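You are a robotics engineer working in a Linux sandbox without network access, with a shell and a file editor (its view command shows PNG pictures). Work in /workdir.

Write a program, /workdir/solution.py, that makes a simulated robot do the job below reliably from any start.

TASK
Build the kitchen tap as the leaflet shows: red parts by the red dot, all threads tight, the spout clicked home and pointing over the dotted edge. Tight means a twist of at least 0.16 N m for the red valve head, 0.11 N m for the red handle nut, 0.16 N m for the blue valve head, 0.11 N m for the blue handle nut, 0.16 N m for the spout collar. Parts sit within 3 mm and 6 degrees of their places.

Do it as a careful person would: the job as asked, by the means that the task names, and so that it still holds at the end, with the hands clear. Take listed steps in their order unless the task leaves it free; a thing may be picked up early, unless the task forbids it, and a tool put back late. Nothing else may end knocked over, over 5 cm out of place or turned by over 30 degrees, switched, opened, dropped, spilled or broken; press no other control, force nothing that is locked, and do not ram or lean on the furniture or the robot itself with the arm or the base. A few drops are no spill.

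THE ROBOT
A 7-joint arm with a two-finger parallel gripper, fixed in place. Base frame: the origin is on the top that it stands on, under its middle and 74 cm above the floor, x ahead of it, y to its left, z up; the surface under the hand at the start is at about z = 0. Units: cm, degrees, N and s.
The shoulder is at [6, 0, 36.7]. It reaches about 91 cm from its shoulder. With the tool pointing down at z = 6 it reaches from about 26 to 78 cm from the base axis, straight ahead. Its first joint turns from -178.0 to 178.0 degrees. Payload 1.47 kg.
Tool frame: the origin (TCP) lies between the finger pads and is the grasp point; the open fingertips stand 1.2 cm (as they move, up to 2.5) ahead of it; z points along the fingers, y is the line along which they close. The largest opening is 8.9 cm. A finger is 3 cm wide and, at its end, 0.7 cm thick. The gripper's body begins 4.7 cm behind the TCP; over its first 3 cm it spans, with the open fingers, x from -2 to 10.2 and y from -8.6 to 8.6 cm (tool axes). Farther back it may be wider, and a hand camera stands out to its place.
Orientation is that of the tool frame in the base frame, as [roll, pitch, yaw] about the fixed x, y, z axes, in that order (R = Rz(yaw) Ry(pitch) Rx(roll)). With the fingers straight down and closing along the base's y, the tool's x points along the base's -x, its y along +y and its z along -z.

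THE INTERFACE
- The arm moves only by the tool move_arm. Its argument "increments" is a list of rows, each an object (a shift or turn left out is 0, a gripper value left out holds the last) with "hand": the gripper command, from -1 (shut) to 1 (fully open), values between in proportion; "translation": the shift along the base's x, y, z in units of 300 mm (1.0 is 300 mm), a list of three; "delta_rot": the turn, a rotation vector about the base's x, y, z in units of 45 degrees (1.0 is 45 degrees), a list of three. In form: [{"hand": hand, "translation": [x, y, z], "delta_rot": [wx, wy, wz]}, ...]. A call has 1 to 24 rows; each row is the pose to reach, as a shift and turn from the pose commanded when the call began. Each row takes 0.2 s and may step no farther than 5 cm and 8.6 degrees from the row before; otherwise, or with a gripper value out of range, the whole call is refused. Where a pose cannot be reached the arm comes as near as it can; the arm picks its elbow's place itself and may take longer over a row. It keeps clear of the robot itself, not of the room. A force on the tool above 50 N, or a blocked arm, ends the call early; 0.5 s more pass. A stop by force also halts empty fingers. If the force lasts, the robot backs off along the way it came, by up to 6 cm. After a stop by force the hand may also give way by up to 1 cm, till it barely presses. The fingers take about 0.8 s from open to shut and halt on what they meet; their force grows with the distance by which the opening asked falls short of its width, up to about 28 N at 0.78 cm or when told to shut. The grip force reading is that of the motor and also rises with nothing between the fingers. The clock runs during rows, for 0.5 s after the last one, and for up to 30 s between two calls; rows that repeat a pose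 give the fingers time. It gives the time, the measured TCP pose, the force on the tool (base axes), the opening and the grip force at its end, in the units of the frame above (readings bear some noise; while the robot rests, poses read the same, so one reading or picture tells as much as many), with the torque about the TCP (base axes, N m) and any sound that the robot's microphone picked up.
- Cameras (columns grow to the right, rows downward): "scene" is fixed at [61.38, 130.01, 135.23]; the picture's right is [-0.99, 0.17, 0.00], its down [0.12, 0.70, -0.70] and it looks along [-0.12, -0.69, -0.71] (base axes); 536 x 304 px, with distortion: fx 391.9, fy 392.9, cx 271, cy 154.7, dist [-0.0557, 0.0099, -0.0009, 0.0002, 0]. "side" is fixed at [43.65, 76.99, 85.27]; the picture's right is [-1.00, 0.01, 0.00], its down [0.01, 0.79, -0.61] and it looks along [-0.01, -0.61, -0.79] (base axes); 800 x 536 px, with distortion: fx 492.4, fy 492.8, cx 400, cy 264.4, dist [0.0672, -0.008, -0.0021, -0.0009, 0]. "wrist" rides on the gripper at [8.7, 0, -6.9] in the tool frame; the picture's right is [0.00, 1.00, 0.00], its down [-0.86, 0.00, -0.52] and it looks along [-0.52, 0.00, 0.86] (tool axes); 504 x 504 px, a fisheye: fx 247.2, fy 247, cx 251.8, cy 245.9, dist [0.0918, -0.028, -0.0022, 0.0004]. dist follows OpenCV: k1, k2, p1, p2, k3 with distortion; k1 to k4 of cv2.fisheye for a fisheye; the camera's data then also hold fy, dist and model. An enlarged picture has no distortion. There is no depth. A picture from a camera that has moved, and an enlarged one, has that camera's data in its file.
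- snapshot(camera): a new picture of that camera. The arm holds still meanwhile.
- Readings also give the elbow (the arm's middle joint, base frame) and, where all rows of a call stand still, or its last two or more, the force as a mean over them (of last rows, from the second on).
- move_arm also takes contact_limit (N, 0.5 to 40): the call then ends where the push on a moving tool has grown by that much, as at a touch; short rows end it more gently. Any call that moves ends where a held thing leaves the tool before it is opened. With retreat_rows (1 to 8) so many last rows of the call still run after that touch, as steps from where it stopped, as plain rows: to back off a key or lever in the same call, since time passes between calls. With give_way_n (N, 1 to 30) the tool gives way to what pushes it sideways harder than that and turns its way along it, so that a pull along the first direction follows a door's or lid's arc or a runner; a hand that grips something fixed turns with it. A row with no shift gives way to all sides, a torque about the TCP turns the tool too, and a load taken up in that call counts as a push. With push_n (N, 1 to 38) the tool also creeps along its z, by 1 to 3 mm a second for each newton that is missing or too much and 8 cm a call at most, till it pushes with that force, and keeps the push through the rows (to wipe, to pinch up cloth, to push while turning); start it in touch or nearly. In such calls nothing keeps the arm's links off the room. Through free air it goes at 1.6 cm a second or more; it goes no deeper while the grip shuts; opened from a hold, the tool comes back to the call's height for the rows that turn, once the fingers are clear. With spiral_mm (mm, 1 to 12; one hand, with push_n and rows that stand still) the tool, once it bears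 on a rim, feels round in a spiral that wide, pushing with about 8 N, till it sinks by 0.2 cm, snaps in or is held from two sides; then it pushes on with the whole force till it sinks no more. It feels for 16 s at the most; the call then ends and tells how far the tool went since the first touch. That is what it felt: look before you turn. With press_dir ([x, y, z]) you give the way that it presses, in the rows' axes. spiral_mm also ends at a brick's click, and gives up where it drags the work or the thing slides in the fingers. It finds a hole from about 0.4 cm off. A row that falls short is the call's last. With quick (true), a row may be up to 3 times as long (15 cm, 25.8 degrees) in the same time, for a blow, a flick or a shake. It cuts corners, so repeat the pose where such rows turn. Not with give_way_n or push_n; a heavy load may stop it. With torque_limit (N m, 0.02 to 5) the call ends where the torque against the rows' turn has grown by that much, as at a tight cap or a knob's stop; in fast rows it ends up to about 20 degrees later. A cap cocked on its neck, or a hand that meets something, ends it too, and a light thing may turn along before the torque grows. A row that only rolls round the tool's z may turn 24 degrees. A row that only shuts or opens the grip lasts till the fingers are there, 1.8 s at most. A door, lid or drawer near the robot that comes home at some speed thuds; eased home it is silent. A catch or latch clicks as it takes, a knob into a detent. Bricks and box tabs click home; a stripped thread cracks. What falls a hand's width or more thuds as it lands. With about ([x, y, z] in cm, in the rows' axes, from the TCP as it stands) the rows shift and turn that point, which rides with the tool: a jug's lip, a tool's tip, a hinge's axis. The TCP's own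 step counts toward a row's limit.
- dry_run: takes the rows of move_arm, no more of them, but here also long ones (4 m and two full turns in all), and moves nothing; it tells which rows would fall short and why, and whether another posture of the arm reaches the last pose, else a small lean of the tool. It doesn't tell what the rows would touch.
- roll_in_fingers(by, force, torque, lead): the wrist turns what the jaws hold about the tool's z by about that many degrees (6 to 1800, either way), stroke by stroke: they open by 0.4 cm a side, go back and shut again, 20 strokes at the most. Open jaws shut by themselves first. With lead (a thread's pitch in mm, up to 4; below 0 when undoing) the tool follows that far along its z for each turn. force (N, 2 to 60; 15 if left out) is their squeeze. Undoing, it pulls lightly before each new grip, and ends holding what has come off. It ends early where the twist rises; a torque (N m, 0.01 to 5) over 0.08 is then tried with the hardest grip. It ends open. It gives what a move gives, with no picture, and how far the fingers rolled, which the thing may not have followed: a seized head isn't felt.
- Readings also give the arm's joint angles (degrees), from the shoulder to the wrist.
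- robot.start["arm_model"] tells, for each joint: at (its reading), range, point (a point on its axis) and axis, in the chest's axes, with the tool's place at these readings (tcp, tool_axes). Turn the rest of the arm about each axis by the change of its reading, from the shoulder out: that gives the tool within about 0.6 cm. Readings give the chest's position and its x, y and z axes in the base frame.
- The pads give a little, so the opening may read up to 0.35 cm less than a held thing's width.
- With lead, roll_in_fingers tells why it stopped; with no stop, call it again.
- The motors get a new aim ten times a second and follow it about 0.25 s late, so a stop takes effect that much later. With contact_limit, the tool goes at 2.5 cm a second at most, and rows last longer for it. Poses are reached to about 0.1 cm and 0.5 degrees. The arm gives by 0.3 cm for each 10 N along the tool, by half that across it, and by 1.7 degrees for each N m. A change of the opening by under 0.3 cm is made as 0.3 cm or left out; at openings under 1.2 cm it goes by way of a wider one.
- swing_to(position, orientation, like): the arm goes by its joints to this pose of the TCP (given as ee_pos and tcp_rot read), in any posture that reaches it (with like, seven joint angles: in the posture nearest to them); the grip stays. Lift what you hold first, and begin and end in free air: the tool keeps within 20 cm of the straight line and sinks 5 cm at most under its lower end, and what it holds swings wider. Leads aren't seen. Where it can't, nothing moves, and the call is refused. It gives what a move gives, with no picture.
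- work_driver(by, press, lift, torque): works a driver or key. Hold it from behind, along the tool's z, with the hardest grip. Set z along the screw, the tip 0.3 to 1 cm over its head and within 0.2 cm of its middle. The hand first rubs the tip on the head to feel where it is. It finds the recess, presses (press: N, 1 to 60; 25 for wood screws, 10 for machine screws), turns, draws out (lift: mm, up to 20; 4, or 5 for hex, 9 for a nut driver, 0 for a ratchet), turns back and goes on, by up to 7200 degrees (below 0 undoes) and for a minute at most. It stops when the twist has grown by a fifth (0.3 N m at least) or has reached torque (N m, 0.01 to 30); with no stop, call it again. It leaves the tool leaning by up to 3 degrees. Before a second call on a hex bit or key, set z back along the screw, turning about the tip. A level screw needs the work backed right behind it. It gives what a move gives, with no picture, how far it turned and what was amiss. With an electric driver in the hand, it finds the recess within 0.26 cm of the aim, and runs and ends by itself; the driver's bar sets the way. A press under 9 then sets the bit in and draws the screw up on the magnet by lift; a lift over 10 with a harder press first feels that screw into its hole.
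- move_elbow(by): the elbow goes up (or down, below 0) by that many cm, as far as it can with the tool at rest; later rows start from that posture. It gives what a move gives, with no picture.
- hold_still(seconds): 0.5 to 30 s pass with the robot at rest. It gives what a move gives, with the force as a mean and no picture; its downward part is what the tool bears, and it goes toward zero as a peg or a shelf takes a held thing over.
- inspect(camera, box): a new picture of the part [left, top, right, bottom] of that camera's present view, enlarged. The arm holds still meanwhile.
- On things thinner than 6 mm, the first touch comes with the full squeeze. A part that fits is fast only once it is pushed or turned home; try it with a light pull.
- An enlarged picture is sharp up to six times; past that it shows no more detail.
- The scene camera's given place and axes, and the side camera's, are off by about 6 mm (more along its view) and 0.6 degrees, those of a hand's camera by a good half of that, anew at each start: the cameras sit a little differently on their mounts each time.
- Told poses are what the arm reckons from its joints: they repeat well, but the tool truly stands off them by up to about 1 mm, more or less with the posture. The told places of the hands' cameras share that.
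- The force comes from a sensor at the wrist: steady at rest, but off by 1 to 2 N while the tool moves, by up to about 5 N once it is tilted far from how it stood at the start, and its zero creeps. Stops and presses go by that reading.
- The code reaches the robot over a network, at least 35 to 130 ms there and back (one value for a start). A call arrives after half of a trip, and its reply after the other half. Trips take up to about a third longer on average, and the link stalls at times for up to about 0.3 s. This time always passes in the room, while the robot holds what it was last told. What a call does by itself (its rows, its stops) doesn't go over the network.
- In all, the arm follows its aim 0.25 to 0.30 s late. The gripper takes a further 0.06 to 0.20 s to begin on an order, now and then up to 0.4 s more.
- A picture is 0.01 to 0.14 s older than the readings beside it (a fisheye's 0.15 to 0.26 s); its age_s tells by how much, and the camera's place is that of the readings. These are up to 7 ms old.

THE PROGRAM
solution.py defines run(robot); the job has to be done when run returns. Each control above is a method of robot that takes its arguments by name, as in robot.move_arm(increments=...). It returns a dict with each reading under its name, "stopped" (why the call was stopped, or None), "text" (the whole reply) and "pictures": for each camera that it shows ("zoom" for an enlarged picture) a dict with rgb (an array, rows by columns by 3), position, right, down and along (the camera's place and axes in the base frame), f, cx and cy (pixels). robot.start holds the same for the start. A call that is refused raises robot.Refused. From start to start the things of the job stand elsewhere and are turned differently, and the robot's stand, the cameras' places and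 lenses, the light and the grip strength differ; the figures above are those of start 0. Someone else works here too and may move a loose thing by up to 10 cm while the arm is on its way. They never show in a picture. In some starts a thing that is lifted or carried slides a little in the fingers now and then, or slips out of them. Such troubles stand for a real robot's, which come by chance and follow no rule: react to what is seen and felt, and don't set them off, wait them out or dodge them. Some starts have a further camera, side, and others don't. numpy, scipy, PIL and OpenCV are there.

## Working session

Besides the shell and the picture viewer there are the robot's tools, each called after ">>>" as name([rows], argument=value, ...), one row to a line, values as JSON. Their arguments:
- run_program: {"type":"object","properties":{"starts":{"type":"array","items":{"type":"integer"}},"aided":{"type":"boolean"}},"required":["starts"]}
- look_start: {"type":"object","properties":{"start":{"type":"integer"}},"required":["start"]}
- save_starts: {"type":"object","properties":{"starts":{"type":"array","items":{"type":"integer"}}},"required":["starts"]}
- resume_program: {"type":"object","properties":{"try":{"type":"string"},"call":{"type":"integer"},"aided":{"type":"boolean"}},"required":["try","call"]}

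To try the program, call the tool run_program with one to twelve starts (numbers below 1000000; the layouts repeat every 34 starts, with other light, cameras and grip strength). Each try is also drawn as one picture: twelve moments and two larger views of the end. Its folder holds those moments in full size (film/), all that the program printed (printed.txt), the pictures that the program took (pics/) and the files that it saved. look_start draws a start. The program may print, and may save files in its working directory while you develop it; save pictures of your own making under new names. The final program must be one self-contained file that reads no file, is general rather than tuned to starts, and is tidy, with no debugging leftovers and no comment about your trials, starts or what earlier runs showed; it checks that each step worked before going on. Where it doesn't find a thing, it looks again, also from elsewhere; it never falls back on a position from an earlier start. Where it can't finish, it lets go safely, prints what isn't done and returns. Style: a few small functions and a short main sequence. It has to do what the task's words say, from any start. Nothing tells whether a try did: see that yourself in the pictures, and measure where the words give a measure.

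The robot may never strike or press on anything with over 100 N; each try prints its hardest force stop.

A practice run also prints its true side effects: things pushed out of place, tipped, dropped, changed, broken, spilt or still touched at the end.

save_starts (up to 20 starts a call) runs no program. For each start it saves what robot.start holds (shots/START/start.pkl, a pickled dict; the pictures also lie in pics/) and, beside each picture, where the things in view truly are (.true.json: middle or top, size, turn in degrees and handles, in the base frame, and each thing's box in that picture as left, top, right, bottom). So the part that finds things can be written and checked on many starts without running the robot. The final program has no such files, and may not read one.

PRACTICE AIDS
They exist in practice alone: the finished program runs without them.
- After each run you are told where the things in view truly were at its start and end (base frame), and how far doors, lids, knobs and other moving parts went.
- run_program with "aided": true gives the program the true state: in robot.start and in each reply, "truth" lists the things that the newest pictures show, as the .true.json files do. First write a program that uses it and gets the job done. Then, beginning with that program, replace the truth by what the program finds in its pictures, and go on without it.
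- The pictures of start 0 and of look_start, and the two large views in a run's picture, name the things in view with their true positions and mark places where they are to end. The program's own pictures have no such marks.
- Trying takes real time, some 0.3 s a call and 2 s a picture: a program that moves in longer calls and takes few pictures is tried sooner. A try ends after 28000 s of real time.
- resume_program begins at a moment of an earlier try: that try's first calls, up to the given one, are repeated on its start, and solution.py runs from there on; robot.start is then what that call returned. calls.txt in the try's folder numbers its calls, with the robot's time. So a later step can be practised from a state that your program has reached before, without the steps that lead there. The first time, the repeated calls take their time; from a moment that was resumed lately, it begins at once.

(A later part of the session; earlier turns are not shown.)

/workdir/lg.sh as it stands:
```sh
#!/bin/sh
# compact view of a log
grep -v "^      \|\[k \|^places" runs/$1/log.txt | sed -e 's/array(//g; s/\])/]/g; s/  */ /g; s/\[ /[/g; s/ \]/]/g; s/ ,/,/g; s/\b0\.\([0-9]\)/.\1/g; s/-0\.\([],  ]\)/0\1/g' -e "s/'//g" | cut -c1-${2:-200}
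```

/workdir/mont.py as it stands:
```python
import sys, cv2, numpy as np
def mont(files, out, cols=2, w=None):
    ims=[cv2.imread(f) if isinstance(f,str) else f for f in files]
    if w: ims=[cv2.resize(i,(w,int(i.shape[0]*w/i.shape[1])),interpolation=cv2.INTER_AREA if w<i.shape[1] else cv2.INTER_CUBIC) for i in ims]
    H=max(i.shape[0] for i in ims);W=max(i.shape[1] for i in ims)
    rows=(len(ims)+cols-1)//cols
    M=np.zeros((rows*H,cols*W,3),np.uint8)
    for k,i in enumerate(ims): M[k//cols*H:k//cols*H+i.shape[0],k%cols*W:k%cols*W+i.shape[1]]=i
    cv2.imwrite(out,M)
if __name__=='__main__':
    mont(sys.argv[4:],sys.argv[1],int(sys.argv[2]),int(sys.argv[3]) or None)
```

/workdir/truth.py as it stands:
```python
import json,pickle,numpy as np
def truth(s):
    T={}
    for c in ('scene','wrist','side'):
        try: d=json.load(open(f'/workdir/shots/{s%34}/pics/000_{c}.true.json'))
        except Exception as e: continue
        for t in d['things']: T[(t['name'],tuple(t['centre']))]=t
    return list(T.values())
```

```bash
cd /workdir; echo "7000 25" > limit.txt; grep -h "^==" runs/034_start106/log.txt | tail -3; ./lg.sh 034_start129 240 | awk '/rosette 1/,0' | head -40
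```

```text
== handle -1 clock 1369.1 real 2387
== handle 1 clock 1429.3 real 2444
== blue nut -1 clock 1499.0 real 2512
== rosette 1 clock 241.0 real 592
 examined rosette [20.58 -1.22 1.73] [(rosette, .68, 0, .02), (rosette, .48, 179, .01), (collar, .16, 35, 1.43)]
 bedded .23 [0. 0 0.] .68 .67
 last look [66.52 19.33 1.72] moved [0. -.01 .01] .7 .7 hold [0 0. 1.74] tool [63.54 17.72 3.47 -.15 .32 -2.71] True
 gripped 5.62 27.5 off [-.02 0. -.03] F [.3 .4 .3]
 short stopped in row 10: the held thing left the tool; the commanded pose is now the measured one 
 felt rosette 4.72 off [.01 .01] open 4.02
 examined rosette [9. 0. 5.25] [(rosette, .19, 9, .27), (rosette, .17, 10, .26)]
 swing from [-9.7 1.9 10. 106. -.3 72.2 -.3] to [100. -31. 0. 136.28 0. 74.72 -25.] room 2.92 16.26
 swing from [97.5 -30.9 2. 136.1 1. 74.8 -26.] to [52.1 25. 0. 75.1 0. 79.9 -25.] room 2.96 2.96
TROUBLE the rosette has come off the tap [-92.3, -31.0, 1.7, 136.1, .7, 75.0, -25.8]
 examined rosette [9.19 .19 6.85] [(rosette, .27, 11, 1.35), (rosette, .27, 11, 1.35)]
 examined rosette [29.71 15.08 2.08] [(gasket, .62, 0, .13), (red nut, .32, 166, .31), (collar, .14, 9, .46)]
 bedded .45 [0 0 0] .62 .62
 examined rosette [.45 .21 7.17] []
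 examined rosette [7.87 -1.55 2.89] [(rosette, .21, 47, 4.3), (rosette, .21, 16, 3.52), (shroud, .18, 169, 2.68)]
 examined rosette [9.12 -.06 6.33] [(rosette, .17, 10, .79), (rosette, .24, 14, .44)]
 swing from [-16.2 -15.6 30.1 122.1 8. 71.4 -7.] to [34.26 25. 0. 75.1 0. 79.9 0.] room 31.15 31.81
 examined rosette [29.78 15.42 1.37] [(gasket, .59, 0, .87), (red nut, .22, 172, .46), (red nut, .21, 175, .33)]
 bedded .78 [0 0 -.01] .59 .6
 examined rosette [-.05 -.53 7.29] []
 examined rosette [32.23 13.42 4.82] [(rosette, .08, 98, 2.51), (rosette, .06, 81, 2.04)]
 examined rosette [29.72 15.18 1.61] [(gasket, .66, 0, .6), (shroud, .14, 101, 1.61), (red nut, .21, 169, .08)]
 bedded .77 [0 0. 0] .66 .66
 examined rosette [9.06 -.16 5.58] [(rosette, .24, 19, .34), (rosette, .22, 24, .83)]
 examined rosette [-10.65 -4.28 3.56] [(shroud, .18, 100, 1.85), (rosette, .15, 105, 1.16), (rosette, .12, 78, 1.43), (collar, .17, 93, 2.5)]
 examined rosette [-8.4 -.19 7.41] []
 swing from [50.6 24.9 2.1 75.3 -1. 79.6 -24.4] to [100. -31. 0. 136.28 0. 74.72 -25.] room 2.92 36.71
 examined rosette [29.71 15.17 1.57] [(gasket, .66, 1, .58), (collar, .15, 19, .59), (shroud, .15, 85, 2.44)]
 bedded 1.06 [0. 0. .01] .66 .66
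 examined rosette [9.19 .17 6.83] [(rosette, .28, 11, 1.34), (rosette, .27, 11, 1.36)]
 examined rosette [-2.15 -1.63 2.95] []
 swing from [22.7 -22.3 -29.4 127. -11.3 73. 10.1] to [14.87 11.32 0. 94.5 0. 74.18 0.] room 18.72 18.74
 examined rosette [10.12 1.24 8.58] [(rosette, .27, 7, 3.62)]
 examined rosette [29.88 15.61 1.15] [(gasket, .56, 0, 1.13), (red nut, .22, 172, .68), (blue nut, .13, 173, .61)]
 bedded .77 [0 0 0] .56 .57
 examined rosette [9.2 -.3 5.59] [(rosette, .27, 17, .55), (rosette, .22, 11, .3)]
 examined rosette [-.02 -.52 7.17] []
 examined rosette [-8.9 -.59 7.84] []
```

```bash
cd /workdir && ./lg.sh 034_start113 240 | awk '/collar 0/,0' | grep -v "^ swing" | head -50; grep "^places" runs/034_start113/log.txt | cut -c1-900 | head -3
```

```text
== collar 0 clock 667.4 real 1309
 examined collar [-43.69 4.66 1.58] [(collar, .63, 29, .13), (collar, .53, 29, .12), (handle, .19, 10, .41), (handle, .15, 2, .52)]
TROUBLE no room
 examined red nut [-46.64 11.79 .58] [(red nut, .46, 2, .21), (red nut, .46, 19, .3)]
 bedded 19.41 [-.04 -.01 -.08] .46 .46
 examined collar [-43.7 4.7 1.71] [(collar, .62, 29, .04), (collar, .28, 25, .12), (handle, .15, 7, .62), (handle, .15, 11, .54)]
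TROUBLE no room
 examined red nut [-46.58 11.78 .79] [(red nut, .45, 2, .03), (red nut, .33, 29, .13)]
 bedded 2.03 [-.01 .01 0] .45 .45
 last look [20.38 -76.53 .83] moved [0 -.01 .02] .46 .47 hold [-.26 .26 2.24] tool [77.56 -79.52 3.06 21.68 -31.41 34.45] False
 gripped 2.29 28.0 off [-.01 -.01 -.11] F [.2 .9 .8]
 in hand ([-.01, 0, .02], [0., -1., 0.], .59) ([-.04, 0, .03], [0., -2., 0.], .61) 
 set down [-.01 -.11 .15] at [-23.85 -2.37 2.14] .13
 examined collar [-43.69 4.71 1.74] [(collar, .63, 29, .05), (collar, .28, 24, .2), (handle, .14, 9, .59)]
TROUBLE no room
 drag collar [76.94 -75.21 5.59 45.17 -31.38 -24.79] [-6.76 -1.81 0.] touch [-.01 .04 -.51] [.2 1.3 .2]
 dragged [-6.75 -1.79 -.43] [.2 1.1 .4] None
 examined collar [-45.46 11.43 1.7] []
 examined collar [-43.7 4.68 1.6] [(collar, .63, 29, .15), (collar, .63, 29, .15), (handle, .15, 8, .7), (handle, .15, 8, .5)]
TROUBLE no room
 drag collar [76.96 -75.22 5.63 45.18 -31.37 -24.78] [-6.76 -1.81 0.] touch [.02 -.06 -.46] [-.2 1. .2]
 dragged [-6.68 -1.84 -.49] [.3 1.3 .1] None
 examined collar [-45.53 11.38 1.74] []
 examined collar [-8.94 -.04 7.19] [(collar, .15, 13, .31)]
 examined collar [9.08 -.08 6.99] [(collar, .14, 16, .28), (collar, .15, 14, .2)]
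 examined collar [.01 .06 7.13] [(collar, .17, 19, .33), (collar, .19, 19, .34)]
 examined collar [-43.7 4.67 1.59] [(collar, .64, 29, .16), (collar, .64, 29, .16), (handle, .15, 7, .63)]
TROUBLE no room
 drag collar [76.96 -75.24 5.63 45.18 -31.36 -24.76] [-6.76 -1.81 0.] touch [-.02 0. -.4] [.2 1. -.2]
 dragged [-6.79 -1.76 -.46] [.4 1.2 -.4] None
 examined collar [-45.46 11.51 1.75] []
 examined collar [.06 -.21 7.18] []
 examined collar [8.78 -.18 7.19] [(collar, .25, 15, .55), (collar, .22, 17, .55)]
 examined collar [-17.92 -6.46 2.02] [(shroud, .2, 96, 2.18), (shroud, .18, 91, 2.47), (collar, .14, 105, 1.13), (collar, .13, 87, 1.39)]
 examined collar [-43.86 4.74 1.51] [(collar, .64, 29, .26), (collar, .63, 29, .26), (handle, .18, 8, 1.01), (handle, .13, 4, .4)]
TROUBLE no room
 drag collar [76.98 -75.23 5.6 45.18 -31.36 -24.77] [-6.76 -1.81 0.] touch [-.03 -.07 -.46] [-.2 1.3 -.3]
 dragged [-6.76 -1.8 -.39] [-.2 1.3 0.] None
 examined collar [-45.51 11.47 1.72] []
 examined collar [-.19 -.08 7.14] [(collar, .19, 157, .1), (collar, .18, 158, .06)]
 examined collar [9.06 -.2 7.04] [(collar, .2, 165, .23)]
 examined collar [-40.65 -13.58 3.28] [(collar, .25, 106, .85)]
 examined collar [-43.68 4.67 1.62] [(collar, .58, 30, .13), (collar, .58, 30, .13), (handle, .16, 9, .51), (handle, .16, 6, .43)]
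TROUBLE no room
 drag collar [76.95 -75.22 5.64 45.18 -31.37 -24.78] [-6.76 -1.81 0.] touch [-.02 .04 -.5] [-.1 1.3 -.2]
 dragged [-6.73 -1.74 -.44] [0. 1.4 0.] None
 examined collar [-45.43 11.43 1.74] []
 examined collar [-8.97 0 7.04] [(collar, .21, 14, .25), (collar, .18, 10, .15)]
 examined collar [8.74 -.1 6.89] []
 examined collar [.05 .01 7.13] []
places 41 [('spout', [-38.4, -1.2, 14.7], 1, 0.43), ('red nut', [-46.6, 11.8, 0.6], 11, 0.69), ('rosette', [8.0, 20.4, 0.5], 1, 0.47), ('shroud', [-33.5, -9.6, 2.6], 8, 0.43), ('blue head', [20.6, 7.2, 4.5], 0, 0.41), ('plunger', [30.0, 8.5, 3.1], 0, 0.51), ('red head', [46.4, 9.8, 1.4], 95, 0.41), ('gasket', [29.7, 15.2, 2.2], 1, 0.57), ('rosette', [35.5, -0.1, 1.7], 1, 0.42), ('handle', [-30.2, 7.2, 1.9], 3, 0.56), ('gasket', [37.2, 15.2, 2.2], 1, 0.51), ('gasket', [22.3, 15.2, 2.2], 0, 0.5), ('rosette', [46.9, -3.6, 0.2], 2, 0.39), ('collar', [-43.7, 4.7, 1.6], 28, 0.43), ('plunger', [25.4, 4.5, 3.1], 1, 0.41), ('handle', [-21.2, 7.2, 2.0], 2, 0.41), ('shroud', [-16.6, -7.7, 2.8], 92, 0.27), ('blue nut', [-28.1, 14.8, 2.0], 15, 0.33)]
places 25 [('spout', [-38.4, -1.2, 14.7], 1, 0.43), ('shroud', [-33.1, -9.3, 2.7], 0, 0.53), ('collar', [-43.7, 4.7, 1.6], 31, 0.52), ('red nut', [-23.8, -2.4, 2.0], 5, 0.59), ('red head', [46.4, 9.9, 1.2], 93, 0.39), ('handle', [-30.2, 7.2, 2.0], 3, 0.54), ('handle', [-21.2, 7.2, 2.0], 1, 0.53), ('blue head', [20.6, 7.2, 4.5], 0, 0.35), ('blue nut', [-28.3, 14.8, 1.9], 1, 0.38), ('shroud', [-17.0, -7.9, 3.0], 107, 0.23)]
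places 25 [('spout', [-38.4, -1.2, 14.7], 1, 0.43), ('shroud', [-33.5, -9.7, 2.9], 10, 0.4), ('red head', [46.4, 9.7, 1.1], 98, 0.39), ('blue head', [20.5, 7.2, 4.5], 1, 0.37), ('red nut', [-23.8, -2.4, 1.9], 0, 0.53), ('handle', [-30.2, 7.1, 1.9], 4, 0.52), ('collar', [-43.7, 4.7, 1.6], 33, 0.4), ('blue nut', [-28.1, 14.9, 2.0], 8, 0.41), ('handle', [-21.3, 7.1, 1.9], 4, 0.38), ('shroud', [19.3, 16.6, 1.9], 99, 0.27)]
```

```bash
cd /workdir && ./lg.sh 034_start102 240 | awk '/blue head -1/,0' | grep -v "^ swing" | head -50; grep "^places" runs/034_start102/log.txt | cut -c1-700 | tail -3
```

```text
== blue head -1 clock 787.9 real 1627
 examined blue head [19.54 10.1 2.32] [(blue head, .49, 105, .04), (blue head, .38, 102, .05)]
 last look [43.59 12.47 2.28] moved [-.02 .02 -.04] .47 .45 hold [-1.73 0. -.82] tool [39.29 18.14 4.16 -21.22 28.14 33.91] False
 gripped 3.19 28.1 off [.03 -.1 .05] F [-.2 -.1 .6]
 short stopped in row 4: the held thing left the tool; the commanded pose is now the measured one 
TROUBLE the arm did not get there [7.3, 33.1, 21.4, 115.6, -30.2, 68.6, .0]
 examined blue head [8.84 8.45 1.31] [(blue head, .3, 108, .14), (red head, .29, 108, .14), (blue head, .31, 108, .14), (shroud, .14, 94, 1.03)]
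TROUBLE no room
 examined red head [7.59 10.5 1.28] [(red head, .46, 104, .23), (blue head, .16, 105, .25), (blue head, .16, 105, .25)]
 examined blue head [8.86 8.5 1.19] [(blue head, .45, 108, .07), (red head, .32, 108, .07), (blue head, .45, 108, .07), (red head, .3, 104, 2.37)]
TROUBLE no room
 drag blue head [32.55 9.38 6.25 0 0 30.62] [-3.5 6.06 0.] touch [-.09 -.07 -.4] [-.1 .1 0.]
 dragged [-3.55 6.08 -.35] [-.2 -.3 -.1] None
 examined blue head [10.66 15.29 1.25] []
 examined blue head [12.29 10.37 2.64] []
 examined blue head [9.21 8.54 1.64] [(blue head, .34, 86, .08), (blue head, .44, 88, .09), (red head, .45, 108, 2.67), (red head, .21, 88, .08)]
 examined blue head [9.24 8.48 1.58] [(blue head, .32, 90, .14), (blue head, .31, 88, .14), (red head, .21, 90, .14), (shroud, .13, 4, 1.58)]
TROUBLE no room
 examined red head [7.47 10.5 1.18] [(red head, .52, 105, .1), (blue head, .17, 105, .1), (blue head, .17, 105, .11), (red head, .39, 102, .04)]
 examined blue head [9.25 8.52 1.45] [(blue head, .28, 91, .08), (blue head, .33, 89, .06), (red head, .23, 87, .12), (red head, .5, 105, 2.73)]
 examined blue head [5.7 -1.86 2.14] []
 examined blue head [9.69 .43 3.82] []
places 23 [('spout', [-38.4, -1.1, 14.6], 1, 0.49), ('shroud', [-13.9, -9.6, 2.8], 0, 0.59), ('red head', [7.5, 10.5, 1.2], 105, 0.46), ('shroud', [-43.8, -6.1, 3.1], 11, 0.45), ('handle', [-21.3, 7.3, 2.0], 5, 0.53), ('red nut', [-1.3, 10.5, 0.9], 3, 0.5), ('blue head', [9.2, 8.5, 1.6], 90, 0.34), ('handle', [-30.2, 7.3, 2.0], 0, 0.5), ('blue nut', [-28.1, 15.0, 2.2], 23, 0.48)]
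places 79 [('spout', [-38.4, -1.1, 14.6], 1, 0.49), ('shroud', [-43.7, -5.8, 3.3], 19, 0.56), ('shroud', [-14.0, -10.0, 2.8], 8, 0.45), ('red nut', [-1.2, 10.5, 0.9], 1, 0.58), ('red head', [7.5, 10.5, 1.2], 105, 0.37), ('handle', [-21.2, 7.3, 2.0], 3, 0.52), ('blue nut', [-28.2, 15.1, 2.1], 29, 0.41), ('handle', [-30.3, 7.2, 2.1], 2, 0.35), ('blue head', [9.7, 0.4, 3.8], 166, 0.16)]
places 23 [('spout', [-38.4, -1.1, 14.6], 1, 0.49), ('shroud', [-13.9, -9.6, 2.8], 0, 0.64), ('red head', [7.4, 10.5, 1.2], 104, 0.43), ('red nut', [-1.3, 10.5, 0.9], 1, 0.57), ('shroud', [39.9, 16.6, 1.6], 98, 0.39), ('handle', [-21.2, 7.3, 2.0], 1, 0.55), ('handle', [-30.2, 7.3, 1.9], 4, 0.53), ('blue nut', [-28.2, 15.0, 2.2], 25, 0.48), ('blue head', [9.2, 8.8, 1.7], 88, 0.23)]
```

```bash
cd /workdir; wc -l src/*; cat build.sh; cat ed.py; cat dv.py
```

```text
   136 src/p1_geometry.py
   332 src/p2_shapes.py
   197 src/p3_vision.py
   421 src/p4_finding.py
   360 src/p5_arm.py
   201 src/p6_looking.py
   266 src/p7_planning.py
   477 src/p8_handling.py
  2390 total
#!/bin/sh
# build.sh: development build; build.sh final: without the debug lines
cd /workdir && cat src/p*.py > tap.py
if [ "$1" = final ]; then grep -v '#D$' tap.py > solution.py; else cp tap.py solution.py; fi
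def edit(f,*pairs):
    import glob
    p=glob.glob('/workdir/src/'+f+'*')[0]; s=open(p).read()
    for a,b in pairs:
        assert a in s,(f,a)
        s=s.replace(a,b)
    open(p,'w').write(s)
def between(f,a,b,new):
    import glob
    p=glob.glob('/workdir/src/'+f+'*')[0]; s=open(p).read(); i=s.index(a); j=s.index(b,i) if b else len(s)
    open(p,'w').write(s[:i]+new+s[j:])
"dev helpers"
import sys,glob,re,pickle,time; sys.path.insert(0,'/workdir')
from tap import *
from mont import mont
from truth import truth
np.set_printoptions(precision=2,suppress=True,linewidth=190)
KIND={'chrome rosette':'rosette','fibre gasket':'gasket','valve plunger':'plunger','chrome shroud':'shroud','cross handle':'handle','red valve head':'red head','blue valve head':'blue head','red handle nut':'red nut','blue handle nut':'blue nut','spout collar':'collar'}
def dataset(s): return pickle.load(open(glob.glob(f'/workdir/runs/00[68]_start{s}/views.pkl')[0],'rb'))
STARTS=[0,1,2,4,5,7,10,11,13,14,16,18,23,25,27,31]
def mk(v,mount=np.eye(4),z=1.0):
    A=np.array([v['right'],v['down'],v['along']]).T; d=A@[(252-v['cx'])/v['f'],(252-v['cy'])/v['f'],1]
    hand=()
    if 'R' in v:
        P=shift(v['p']); P[:3,:3]=v['R']; b=hand_balls(8.9); b=b[b[:,2]>-7]; hand=np.column_stack([carry(P,b[:,:3]),b[:,3]])
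    return View(v,(z-v['position'][2])/d[2],mount,hand)
def overlay(view,items,crop=None,size=400,gamma=.7):
    im=(255*(view.rgb[...,::-1]/255.)**gamma).astype(np.uint8); o=np.zeros(2); k=size/im.shape[1]
    if crop is not None:
        c=view.project(np.array(crop[0],float)); h=crop[1]/local(view.pose,np.array(crop[0],float))[2]*view.f; k=size/(2*h); o=c-h
    im=cv2.warpAffine(im,np.array([[k,0,-o[0]*k],[0,k,-o[1]*k]]),(size,size),flags=cv2.INTER_CUBIC)
    for sh,pose in items:
        sh=SHAPES[sh] if isinstance(sh,str) else sh
        p,_,w=sh.outline(local(pose,view.eye))
        for u in (view.project(carry(pose,p[::2]))-o)*k:
            if abs(u).max()<3000: cv2.circle(im,(int(u[0]*16),int(u[1]*16)),10,(0,255,0),-1,cv2.LINE_AA,4)
    return im
def tpose(t): return shift(t['centre'])@turn(Z,t['yaw'])@turn(Y,t['tilt'])
def mount(s):
    x=np.load(f'/workdir/cal{s}.npy'); return shift(x[:3])@turn(np.degrees(x[3:6]))
def parfit(make,x0,views,spans,free=None):
    "make(x)->(shape,pose); fits x by edges"
    x=np.array(x0,float); logs=[v.logs() for v in views]
    from scipy.spatial import cKDTree
    for span in spans:
        sh,pose=make(x); J=[];r=[];W=[]
        alt=[make(x+0.02*np.eye(len(x))[k]) for k in range(len(x))]
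        for v,L in zip(views,logs):
            p,a,w,o,c=edges_in(v,sh,pose,span)
            if len(p)==0: continue
            cols=[]
            for s2,p2 in alt:
                q=carry(p2,s2.outline(local(p2,v.eye))[0]); d,i=cKDTree(q).query(p)
                cols.append(np.clip(((q[i]-p)*a).sum(1)/0.02,-2,2)*(d<.15))
            J.append(np.array(cols).T); r.append(o); W.append(w*c)
        J=np.vstack(J);r=np.hstack(r);W=np.hstack(W); st=np.zeros(len(x))
        for _ in range(5):
            T=J.T*W/(1+((r-J@st)/(span/3))**2); st=np.linalg.solve(T@J+.02*np.eye(len(x)),T@r)
        x+=st
    return x
def loadpic(f,M=np.eye(4),z=3):
    import json
    j=json.load(open(f[:-4]+'.json')); j['rgb']=cv2.imread(f)[...,::-1].copy(); j['position']=np.array(j['position']); return mk(j,M,z)
def devarm(robot,M):
    if 'wrist' not in (robot.start.get('pictures') or {}):
        r=robot.hold_still(seconds=.5); r['pictures']=robot.snapshot(camera='wrist')['pictures']; robot.start=r
    a=Arm(robot); a.mount=M; return a
_log=None
def say(*x):
    global _log
    if _log is None: _log=open('log.txt','w')
    print(*x,file=_log,flush=True)
def extra(r): return ' '.join(l for l in r['text'].split('\n') if not re.match(r'(clock|ee_pos|tcp_rot|force|torque|opening|grasp_force|joint|elbow|chest|mean|stopped in)',l))[:300]
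def shapefit(make,x0,groups,spans):
    "groups: [(pose,views)], all poses fitted along with the shape's figures"
    from scipy.spatial import cKDTree
    x=np.array(x0,float); poses=[g[0] for g in groups]; n=len(x)
    for span in spans:
        sh=make(x); alt=[make(x+0.01*np.eye(n)[k]) for k in range(n)]; J=[];r=[];W=[]
        for gi,(_,views) in enumerate(groups):
            pose=poses[gi]
            for v in views:
                p,a,w,o,c=edges_in(v,sh,pose,span)
                if len(p)==0: continue
                B=np.zeros((len(p),n+6*len(groups)))
                for k,s2 in enumerate(alt):
                    q=carry(pose,s2.outline(local(pose,v.eye))[0]); d,i=cKDTree(q).query(p); B[:,k]=np.clip(((q[i]-p)*a).sum(1)/0.01,-2,2)*(d<.04)
                B[:,n+6*gi:n+6*gi+6]=np.hstack([a,np.radians(np.cross(p-place_of(pose),a))*10])
                J.append(B); r.append(o); W.append(w*c)
        J=np.vstack(J);r=np.hstack(r);W=np.hstack(W); st=np.zeros(J.shape[1])
        for _ in range(5):
            T=J.T*W/(1+((r-J@st)/(span/3))**2); st=np.linalg.solve(T@J+.02*np.eye(len(st)),T@r)
        x+=st[:n]; poses=[shift(st[n+6*g:n+6*g+3])@turned(P,10*st[n+6*g+3:n+6*g+6]) for g,P in enumerate(poses)]
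    return x,poses
def profile_view(v,P,h,rmax=2,k=130,gamma=.55,shape=None):
    ax=axis_of(P); e=unit(np.cross(ax,v.eye-place_of(P))); foot=place_of(P)-ax*h/2
    hs=np.arange(-.5,h+.5,1/k); rs=np.arange(-rmax,rmax,1/k)
    im=cv2.remap(v.rgb,np.float32(v.project(foot+hs[None,:,None]*ax+rs[:,None,None]*e)),None,1); im=(255*(im[...,::-1]/255.)**gamma).astype(np.uint8).copy()
    for a in np.arange(0,h+.5,.5): cv2.putText(im,f'{a:g}',(int((a+.5)*k)-5,24),0,.4,(0,255,255)); cv2.line(im,(int((a+.5)*k),0),(int((a+.5)*k),10),(0,255,255))
    if shape is not None:
        for s in(-1,1): cv2.polylines(im,[np.int32([((p[1]+h/2+.5)*k,(s*p[0]+rmax)*k) for p in shape.profile])],False,(0,255,0))
    return im
def unpack(d):
    v=View.__new__(View); v.pose,v.f,v.centre,v.pixel=d['pose'],d['f'],d['centre'],d['pixel']; v.rgb=cv2.imdecode(d['jpg'],1)
    v.clear=np.unpackbits(d['clear'])[:v.rgb.shape[0]*v.rgb.shape[1]].reshape(v.rgb.shape[:2]); v.told=v.pose; return v
def survey_of(run,n=1):
    T,V=pickle.load(open(f'/workdir/runs/{run}/survey{n}.pkl','rb')); return T,[unpack(d) for d in V]
def kept(run,n):
    d=pickle.load(open(f'/workdir/runs/{run}/k/{n:03d}.pkl','rb')); return Thing(d['name'],d['pose']),unpack(d['v'])
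def bench_of(run,k=-1):
    d=pickle.load(open(sorted(glob.glob(f'/workdir/runs/{run}/st/*.pkl'))[k],'rb'))['bench']
    b=Bench(d['tap']); b.__dict__.update(d)
    for n in('loose','fitted','doubtful'): setattr(b,n,[Thing(*t.values()) for t in d.get(n,[])])
    return b
```

```bash
cd /workdir; cat src/p7*
```

```text
# ---------------------------------------------------------------- choosing a hold

PLAY = 1.2  # by how much the fingers open wider than what they take


@dataclasses.dataclass
class Plan:
    hold: np.ndarray  # the tool in the part's frame
    goal: np.ndarray  # where the part is taken to
    onto_tap: bool
    way: np.ndarray = None  # the hand's way to the part


def holds_of(bench, thing):
    """The ways to hold a part, as deep as its floor allows: poses of the tool in its frame, their leans and costs."""
    spins = {"handle": range(45, 360, 90), "spout": (-105, -90, -75, 75, 90, 105)}.get(thing.name, range(0, 360, 15))
    leans = [0, *np.outer([-1, 1], [7, 14, 18, *range(22, 140 if tilt_of(thing.pose) < 120 else 180, 8)]).ravel()]
    ways = itertools.product((1, 0.5), (-1.15, -0.9, -0.5, 0, 0.5), spins, leans)
    rows = np.array([(height, depth, share, offset * np.sign(lean), spin, lean, number)
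                     for share, offset, spin, lean in ways if lean or not offset
                     for number, (height, depth) in enumerate(thing.kind.grips)])
    height, depth, share, offset, spin, lean, cost = rows.T
    holds = on_axis(thing.name, height) @ turn(Z, spin) @ turn(Y, lean) @ DOWN
    holds = holds @ shift(np.outer(offset, X) + np.outer(depth * share - fingertip(thing.kind.width), Z))
    pads = np.outer([-1, 1], thing.kind.width / 2 + np.array([0, 0.7 + PLAY / 2])).ravel()
    longest = max(fingertip(thing.kind.width), fingertip(thing.kind.width + PLAY))
    tips = carry(thing.pose @ holds, grid(np.linspace(-1.5, 1.5, 25), pads, [longest])).reshape(-1, 3)
    sunk = np.maximum(bench.floor_heights(tips) + 0.03 - tips[:, 2], 0).reshape(len(holds), -1).max(1)
    back = sunk / np.maximum(-axis_of(thing.pose @ holds)[:, 2], 0.1)
    share = share - back / depth
    cost = np.where(share > 0.25, cost + (1 - share) ** 2 * 8 + offset ** 2 / 3, np.inf)
    return holds @ shift(np.outer(-back, Z)), lean, cost


def holds_by_bow():
    """The upright spout is held nearly over its weight, with the camera looking down along its stem."""
    leans = np.arange(0, 43, 7)
    holds = shift(place_of(spout_bend(60))) @ turn(Z, 180) @ turn(Y, leans) @ DOWN
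    return backed(holds, fingertip(KINDS["spout"].width) - 1.5), leans, ((leans - 35) / 12) ** 2


def crowding(obstacles, poses, opening):
    """How little room the hand has at each pose; infinite where it would touch something."""
    balls = hand_balls(opening)
    room = np.column_stack([gaps(obstacles, poses, balls), wrist_gaps(obstacles, poses)])
    wanted = np.append(np.where(balls[:, 3] > 0.1, 0.7, 0.05), 2)
    return np.where(room.min(1) > 0, (np.maximum(1 - room / wanted, 0) ** 2).max(1) * 2, np.inf)


def grasps(bench, thing):
    """The holds that are in reach and have room where the thing lies: hold, lean and cost.

    One that is much like a hold that failed counts as worse.
    """
    holds, leans, costs = holds_by_bow() if thing.name == "spout" and thing.stands else holds_of(bench, thing)
    poses = thing.pose @ holds
    costs = costs + effort(poses) + (leans / 60) ** 2
    for pose in bench.blocked:
        if norm(place_of(pose - thing.pose)) < 5:
            costs += 4 * (norm(turn_between(poses, pose)) < 25)
    order = np.argsort(costs)[:min(np.isfinite(costs).sum(), 2500)]
    others, everything = ([near for near in obstacles if distances([near], place_of(thing.pose)[None], 45) < 45]
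                          for obstacles in (bench.obstacles(thing), bench.obstacles()))
    for obstacles, distance, play in [(others, 0, 0)] + [(everything, distance, PLAY) for distance in (0, 2, 5)]:
        costs[order] += crowding(obstacles, backed(poses[order], distance), thing.kind.width + play) / 2
        order = order[np.isfinite(costs[order])]
    return [(holds[k], leans[k], costs[k]) for k in order[np.argsort(costs[order])]]


def seats(bench, thing, side):
    """The poses in which a part may sit on the tap. A fallen spout is first stood there, pointing any way."""
    spins = {"spout": [0] if thing.stands else range(-120, 121, 15), "handle": range(0, 360, 90)}
    return bench.seat(thing.name, side) @ turn(Z, spins.get(thing.name, range(0, 360, 15)))


def free_spots(bench, thing):
    """Places to set a part down where the hand can come straight from above, their room and their costs.

    Only the part that is due next may stand on the deck. A place that was tried counts as worse, and so
    does one so near the arm's foot that the wrist is stretched there.
    """
    kind, spots = thing.kind, [carry(board, grid(*[np.arange(-9, 10, 3)] * 2, [0])) for board in bench.boards]
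    if thing.name == LEAFLET[len(bench.fitted)][0]:
        spots.append(carry(bench.tap, grid([-4.5, 4.5], [4.2], [DECK])))
    spots, (height, depth) = np.vstack(spots), kind.grips[0]
    others = obstacles_of(other for other in bench.loose + bench.fitted if other is not thing)
    room = distances(bench.rails + bench.fixtures + others, spots + Z * 0.5, 9) - kind.bulk[0][0]
    hands = shift(spots + Z * (max(height - depth, 0.1) + fingertip(kind.width)))
    hands = (hands[:, None] @ turn(Z, np.arange(0, 360, 30)) @ DOWN).reshape(-1, 4, 4)
    costs = sum(crowding(bench.obstacles(thing), backed(hands, back), kind.width + PLAY) for back in (0, 5))
    costs += 3 * effort(hands)
    costs = costs.reshape(len(spots), -1).min(1) + np.maximum(4 - room, 0)
    costs += (norm(spots - place_of(thing.pose)) + norm(spots - place_of(bench.tap))) / 30
    costs += np.maximum(31 - norm((spots - FOOT) * FLAT), 0) / 3
    costs += sum(2 * (norm((spots - place)[:, :2]) < 2) for name, place in bench.put_down if name == thing.name)
    best = [k for k in np.argsort(costs) if room[k] > 1 and costs[k] < 14][:20]
    return spots[best], room[best], costs[best]


def stands(bench, thing):
    """Poses in which to set a part down on a board or the deck, with their costs.

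    It rights itself from a tilt. Failing that it is laid where the hand can lean over it next time.
    """
    spots, room, costs = free_spots(bench, thing)
    radius, foot = thing.kind.bulk[0][0], SHAPES[thing.name].foot
    number, bearing = grid(range(len(spots)), np.arange(0, 360, 15)).astype(int).T
    frames, toppling = shift(spots[number]) @ turn(Z, bearing), np.degrees(np.arctan(-radius / foot))
    lying = frames @ shift(Z * radius) @ turn(Y, -90)
    again = [lying @ turn(Y, 46) @ DOWN @ turn(Z, twist) @ shift(-Z * 1.5) for twist in (0, 180)]
    again = np.min([effort(pose) + crowding(bench.obstacles(thing), backed(pose, 1.5), 2 * radius + PLAY)
                    for pose in again], 0)
    laying = 14 + again + np.where(room[number] + radius + foot > 1, 0, np.inf)
    ways = [(toppling * k / 4, 0, k * k) for k in range(4)]  # tilt, height of release, cost
    ways += [(90, 0, laying), (90, 0.6, laying + 3), (105, 0.3, laying + 3)]
    ways += [(0, 0.6, 2), (0, 1.1, 4), (0, 1.6, 8)] if toppling > 50 else []
    poses = [frames @ shift(Z * (rise_of(thing.name, tilt) + drop)) @ turn(Y, -tilt) for tilt, drop, _ in ways]
    return np.vstack(poses), np.hstack([costs[number] + cost for _, _, cost in ways])


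def lays(bench, thing):
    """Poses in which to lay the spout on a board, so that the hand can lean over its stem, with their costs."""
    spots = np.vstack([carry(board, grid(*[np.arange(-6, 7, 3)] * 2, [1.05])) for board in bench.boards])
    number, bearing, face = grid(range(len(spots)), np.arange(0, 360, 30), [-90, 90]).astype(int).T
    poses = shift(spots[number]) @ turn(Z, bearing) @ turn(X, face) @ shift([-3, 0, 3])
    again = backed(poses @ shift(-Z * 2) @ turn(Z, face) @ turn(Y, 42) @ DOWN, 3.5)
    room = gaps(bench.rails + bench.fixtures, poses, Thing("spout", np.eye(4)).hull()).min(1)
    return poses, np.where(room > 0.5, 3 * effort(again) + crowding(bench.obstacles(thing), again, 3), np.inf)


def best_goals(bench, thing, hold, poses, costs):
    """Of these goals for the part, the few best for this hold, with their costs."""
    costs, width = costs + effort(poses @ hold), thing.kind.width
    order = np.nonzero(np.isfinite(costs))[0]
    costs[order] += crowding(bench.floors, poses[order] @ hold, width) / 4
    order = np.argsort(costs)[:min(np.isfinite(costs).sum(), 100)]
    obstacles = bench.obstacles(thing)
    for distance, play in ((0, 0), (0, PLAY), (4, PLAY)):
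        costs[order] += crowding(obstacles, backed(poses[order] @ hold, distance), width + play) / 2
        order = order[np.isfinite(costs[order])]
    return [(costs[k], poses[k]) for k in order[np.argsort(costs[order])][:3]]


def plans_onto_tap(bench, thing, options, side):
    """A part goes straight onto the tap only if it stands upright, and a threaded one only if it is held upright.

    A fallen spout has to be held by its stem, so that the camera sees its foot.
    """
    kind = thing.kind
    if thing.name != "spout":
        options = [grasp for grasp in options if thing.stands and abs(grasp[1]) <= (0 if kind.twist else 25)]
    elif not thing.stands:
        options = [(hold, lean, cost) for hold, lean, cost in options if 25 < lean < 63 and place_of(hold)[2] < 0.5]
    lift = shift(Z * (kind.caught - kind.seat) * 0.5)
    goals = seats(bench, thing, side)
    for hold, lean, cost in options[:60]:
        for further, goal in best_goals(bench, thing, hold, lift @ goals, np.zeros(len(goals))):
            yield cost + 2 * further + abs(lean) / 10, Plan(hold, inverse(lift) @ goal, True)


def plans_to_stand(bench, thing, options):
    goals, known = lays(bench, thing) if thing.name == "spout" else stands(bench, thing), {}
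    for hold, _, cost in options:
        own = turn(Z, 0 if thing.name == "spout" else -heading(hold[:3, 0] / 1000 - axis_of(hold)))
        key = tuple((own @ hold).round(1).ravel())
        if key not in known and len(known) < 400 and sum(map(bool, known.values())) < 40:
            known[key] = best_goals(bench, thing, own @ hold, *goals)
        for further, goal in known.get(key, ()):
            yield cost + further, Plan(hold, goal @ own, False)


def leaning_hands(leans, step):
    """Poses of the tool, with these leans to all sides, whose shut fingertips are lowest at the origin."""
    bearing, lean, twist = grid(range(0, 360, step), leans, range(0, 360, step)).T
    hands = (turn(Z, bearing) @ turn(Y, lean) @ turn(Z, twist) @ DOWN)[(lean > 0) | (bearing == 0)]
    tips = carry(hands, grid([-1.5, 1.5], [-0.7, 0.7], [fingertip(0)]))
    lowest = tips[..., 2:] < tips[..., 2:].min(1, keepdims=True) + 0.2
    return shift(-(tips * lowest).sum(1) / lowest.sum(1)) @ hands


def openness(bench, thing, places):
    """From what share of all sides the hand would get at the thing if it lay at each of these places."""
    floors = places * FLAT + np.outer(bench.floor_heights(places) + 1, Z)
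    poses = (shift(floors)[:, None] @ leaning_hands((0, 40), 60)).reshape(-1, 4, 4)
    free = np.isfinite(effort(poses))
    free[free] = np.isfinite(crowding(bench.obstacles(thing), poses[free], thing.kind.width + PLAY))
    return free.reshape(len(places), -1).mean(1)


def drags(bench, thing):
    """Ways to draw a part into the open with the fingertips on its top: the tool's first pose, and the shift."""
    obstacles, (bulk, (radius, _, half), _) = bench.obstacles(thing), thing.obstacles()[0]
    top = place_of(bulk) + Z * (half * abs(bulk[2, 2]) + radius * norm(bulk[2, :2]))
    hands = shift(top) @ leaning_hands((0, 12, 25, 40, 55), 20)
    costs = effort(hands) + (tilt_of(hands @ DOWN) / 30) ** 2
    for distance in (0, 2.5, 5):
        hands, costs = hands[np.isfinite(costs)], costs[np.isfinite(costs)]
        costs += crowding(obstacles, backed(hands, distance), 0) / 2 if len(hands) else 0
    bearing, length = grid(range(0, 360, 15), (2, 4, 7, 10)).T
    shifts, hull = turn(Z, bearing)[:, :3, 0] * length[:, None], thing.hull()[:, :3] + Z * 0.6
    passed = hull + shifts[:, None, None] * np.linspace(0.1, 1, 10)[:, None, None]
    shifts = shifts[(distances(obstacles, passed) >= np.minimum(distances(obstacles, hull), 0.3) - 0.1).all((1, 2))]
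    if len(shifts) == 0 or not np.isfinite(costs).any():
        return
    gains = openness(bench, thing, top + shifts) - openness(bench, thing, top[None]) - norm(shifts) / 300
    for way in shifts[np.argsort(-gains)[:(gains > 0).sum()]]:
        stops = [shift(way * share) @ hands for share in (0.25, 0.5, 0.75, 1)]
        total = costs + sum(effort(stop) + crowding(obstacles, stop, 0) for stop in (*stops, backed(stops[-1], 5))) / 4
        if np.isfinite(total).any():
            yield hands[total.argmin()], way


def lifted(thing, pose):
    """The tool's pose once the thing has come free of where it was."""
    return shift(axis_of(thing.pose) * 5 if thing.name == "spout" and thing.stands else Z) @ pose


def above(kind):
    """From how high over its seat a part is lowered."""
    return shift(Z * (kind.entry + kind.clearance - kind.seat))


def rehearse(arm, bench, thing, plan):
    """Makes a dry run of the way to the part and the way on to its goal; tells how many of the two can be gone."""
    pick, put, there = thing.pose @ plan.hold, plan.goal @ plan.hold, []
    if not arm.held:
        approach = line(backed(pick, 5), pick)
        ways = free_ways(arm.aim, backed(pick, 5), bench.obstacles(), arm.balls())
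        plan.way = next((way for way in ways if arm.can_follow([*way, *approach])), None)
        if plan.way is None:
            return 0
        there = [*plan.way, *approach]
    start, end = lifted(thing, pick), (above(thing.kind) if plan.onto_tap else shift(Z * 1.5)) @ put
    balls = np.vstack([hand_balls(thing.kind.width), Thing(thing.name, inverse(plan.hold)).hull()])
    ways = free_ways(start, end, bench.obstacles(thing), balls)
    return 1 + any(arm.can_follow([*there, start, *way, put]) for way in ways)


def first_feasible(arm, bench, thing, plans):
    """The cheapest plan that a dry run bears out."""
    failed = []
    for _, plan in sorted(plans, key=lambda option: option[0]):
        stops = np.array([thing.pose @ plan.hold, plan.goal @ plan.hold])
        if len(failed) < 20 and all(norm(turn_between(stops[:len(other)], other)).max() > 10 for other in failed):
            legs = rehearse(arm, bench, thing, plan)
            if legs == 2:
                return plan
            failed.append(stops[:legs + 1])
    return None


def plan_for(arm, bench, thing, side=None):
    """How to take a part onto the tap, or else to where it can be taken anew; None if there is no room for that."""
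    arm.prepare_fingers(thing.kind.width + PLAY, bench.obstacles())
    options = grasps(bench, thing)
    for attempt in range(2 if options else 0):
        if attempt:
            arm.rise(*polar(thing.pose)[:2], 0, bench.obstacles())
        plan = first_feasible(arm, bench, thing, plans_onto_tap(bench, thing, options, side)) if side in SIDES else None
        if plan is None and not (thing.name == "spout" and thing.stands):
            plan = first_feasible(arm, bench, thing, plans_to_stand(bench, thing, options))
        if plan:
            return plan
    return None
```

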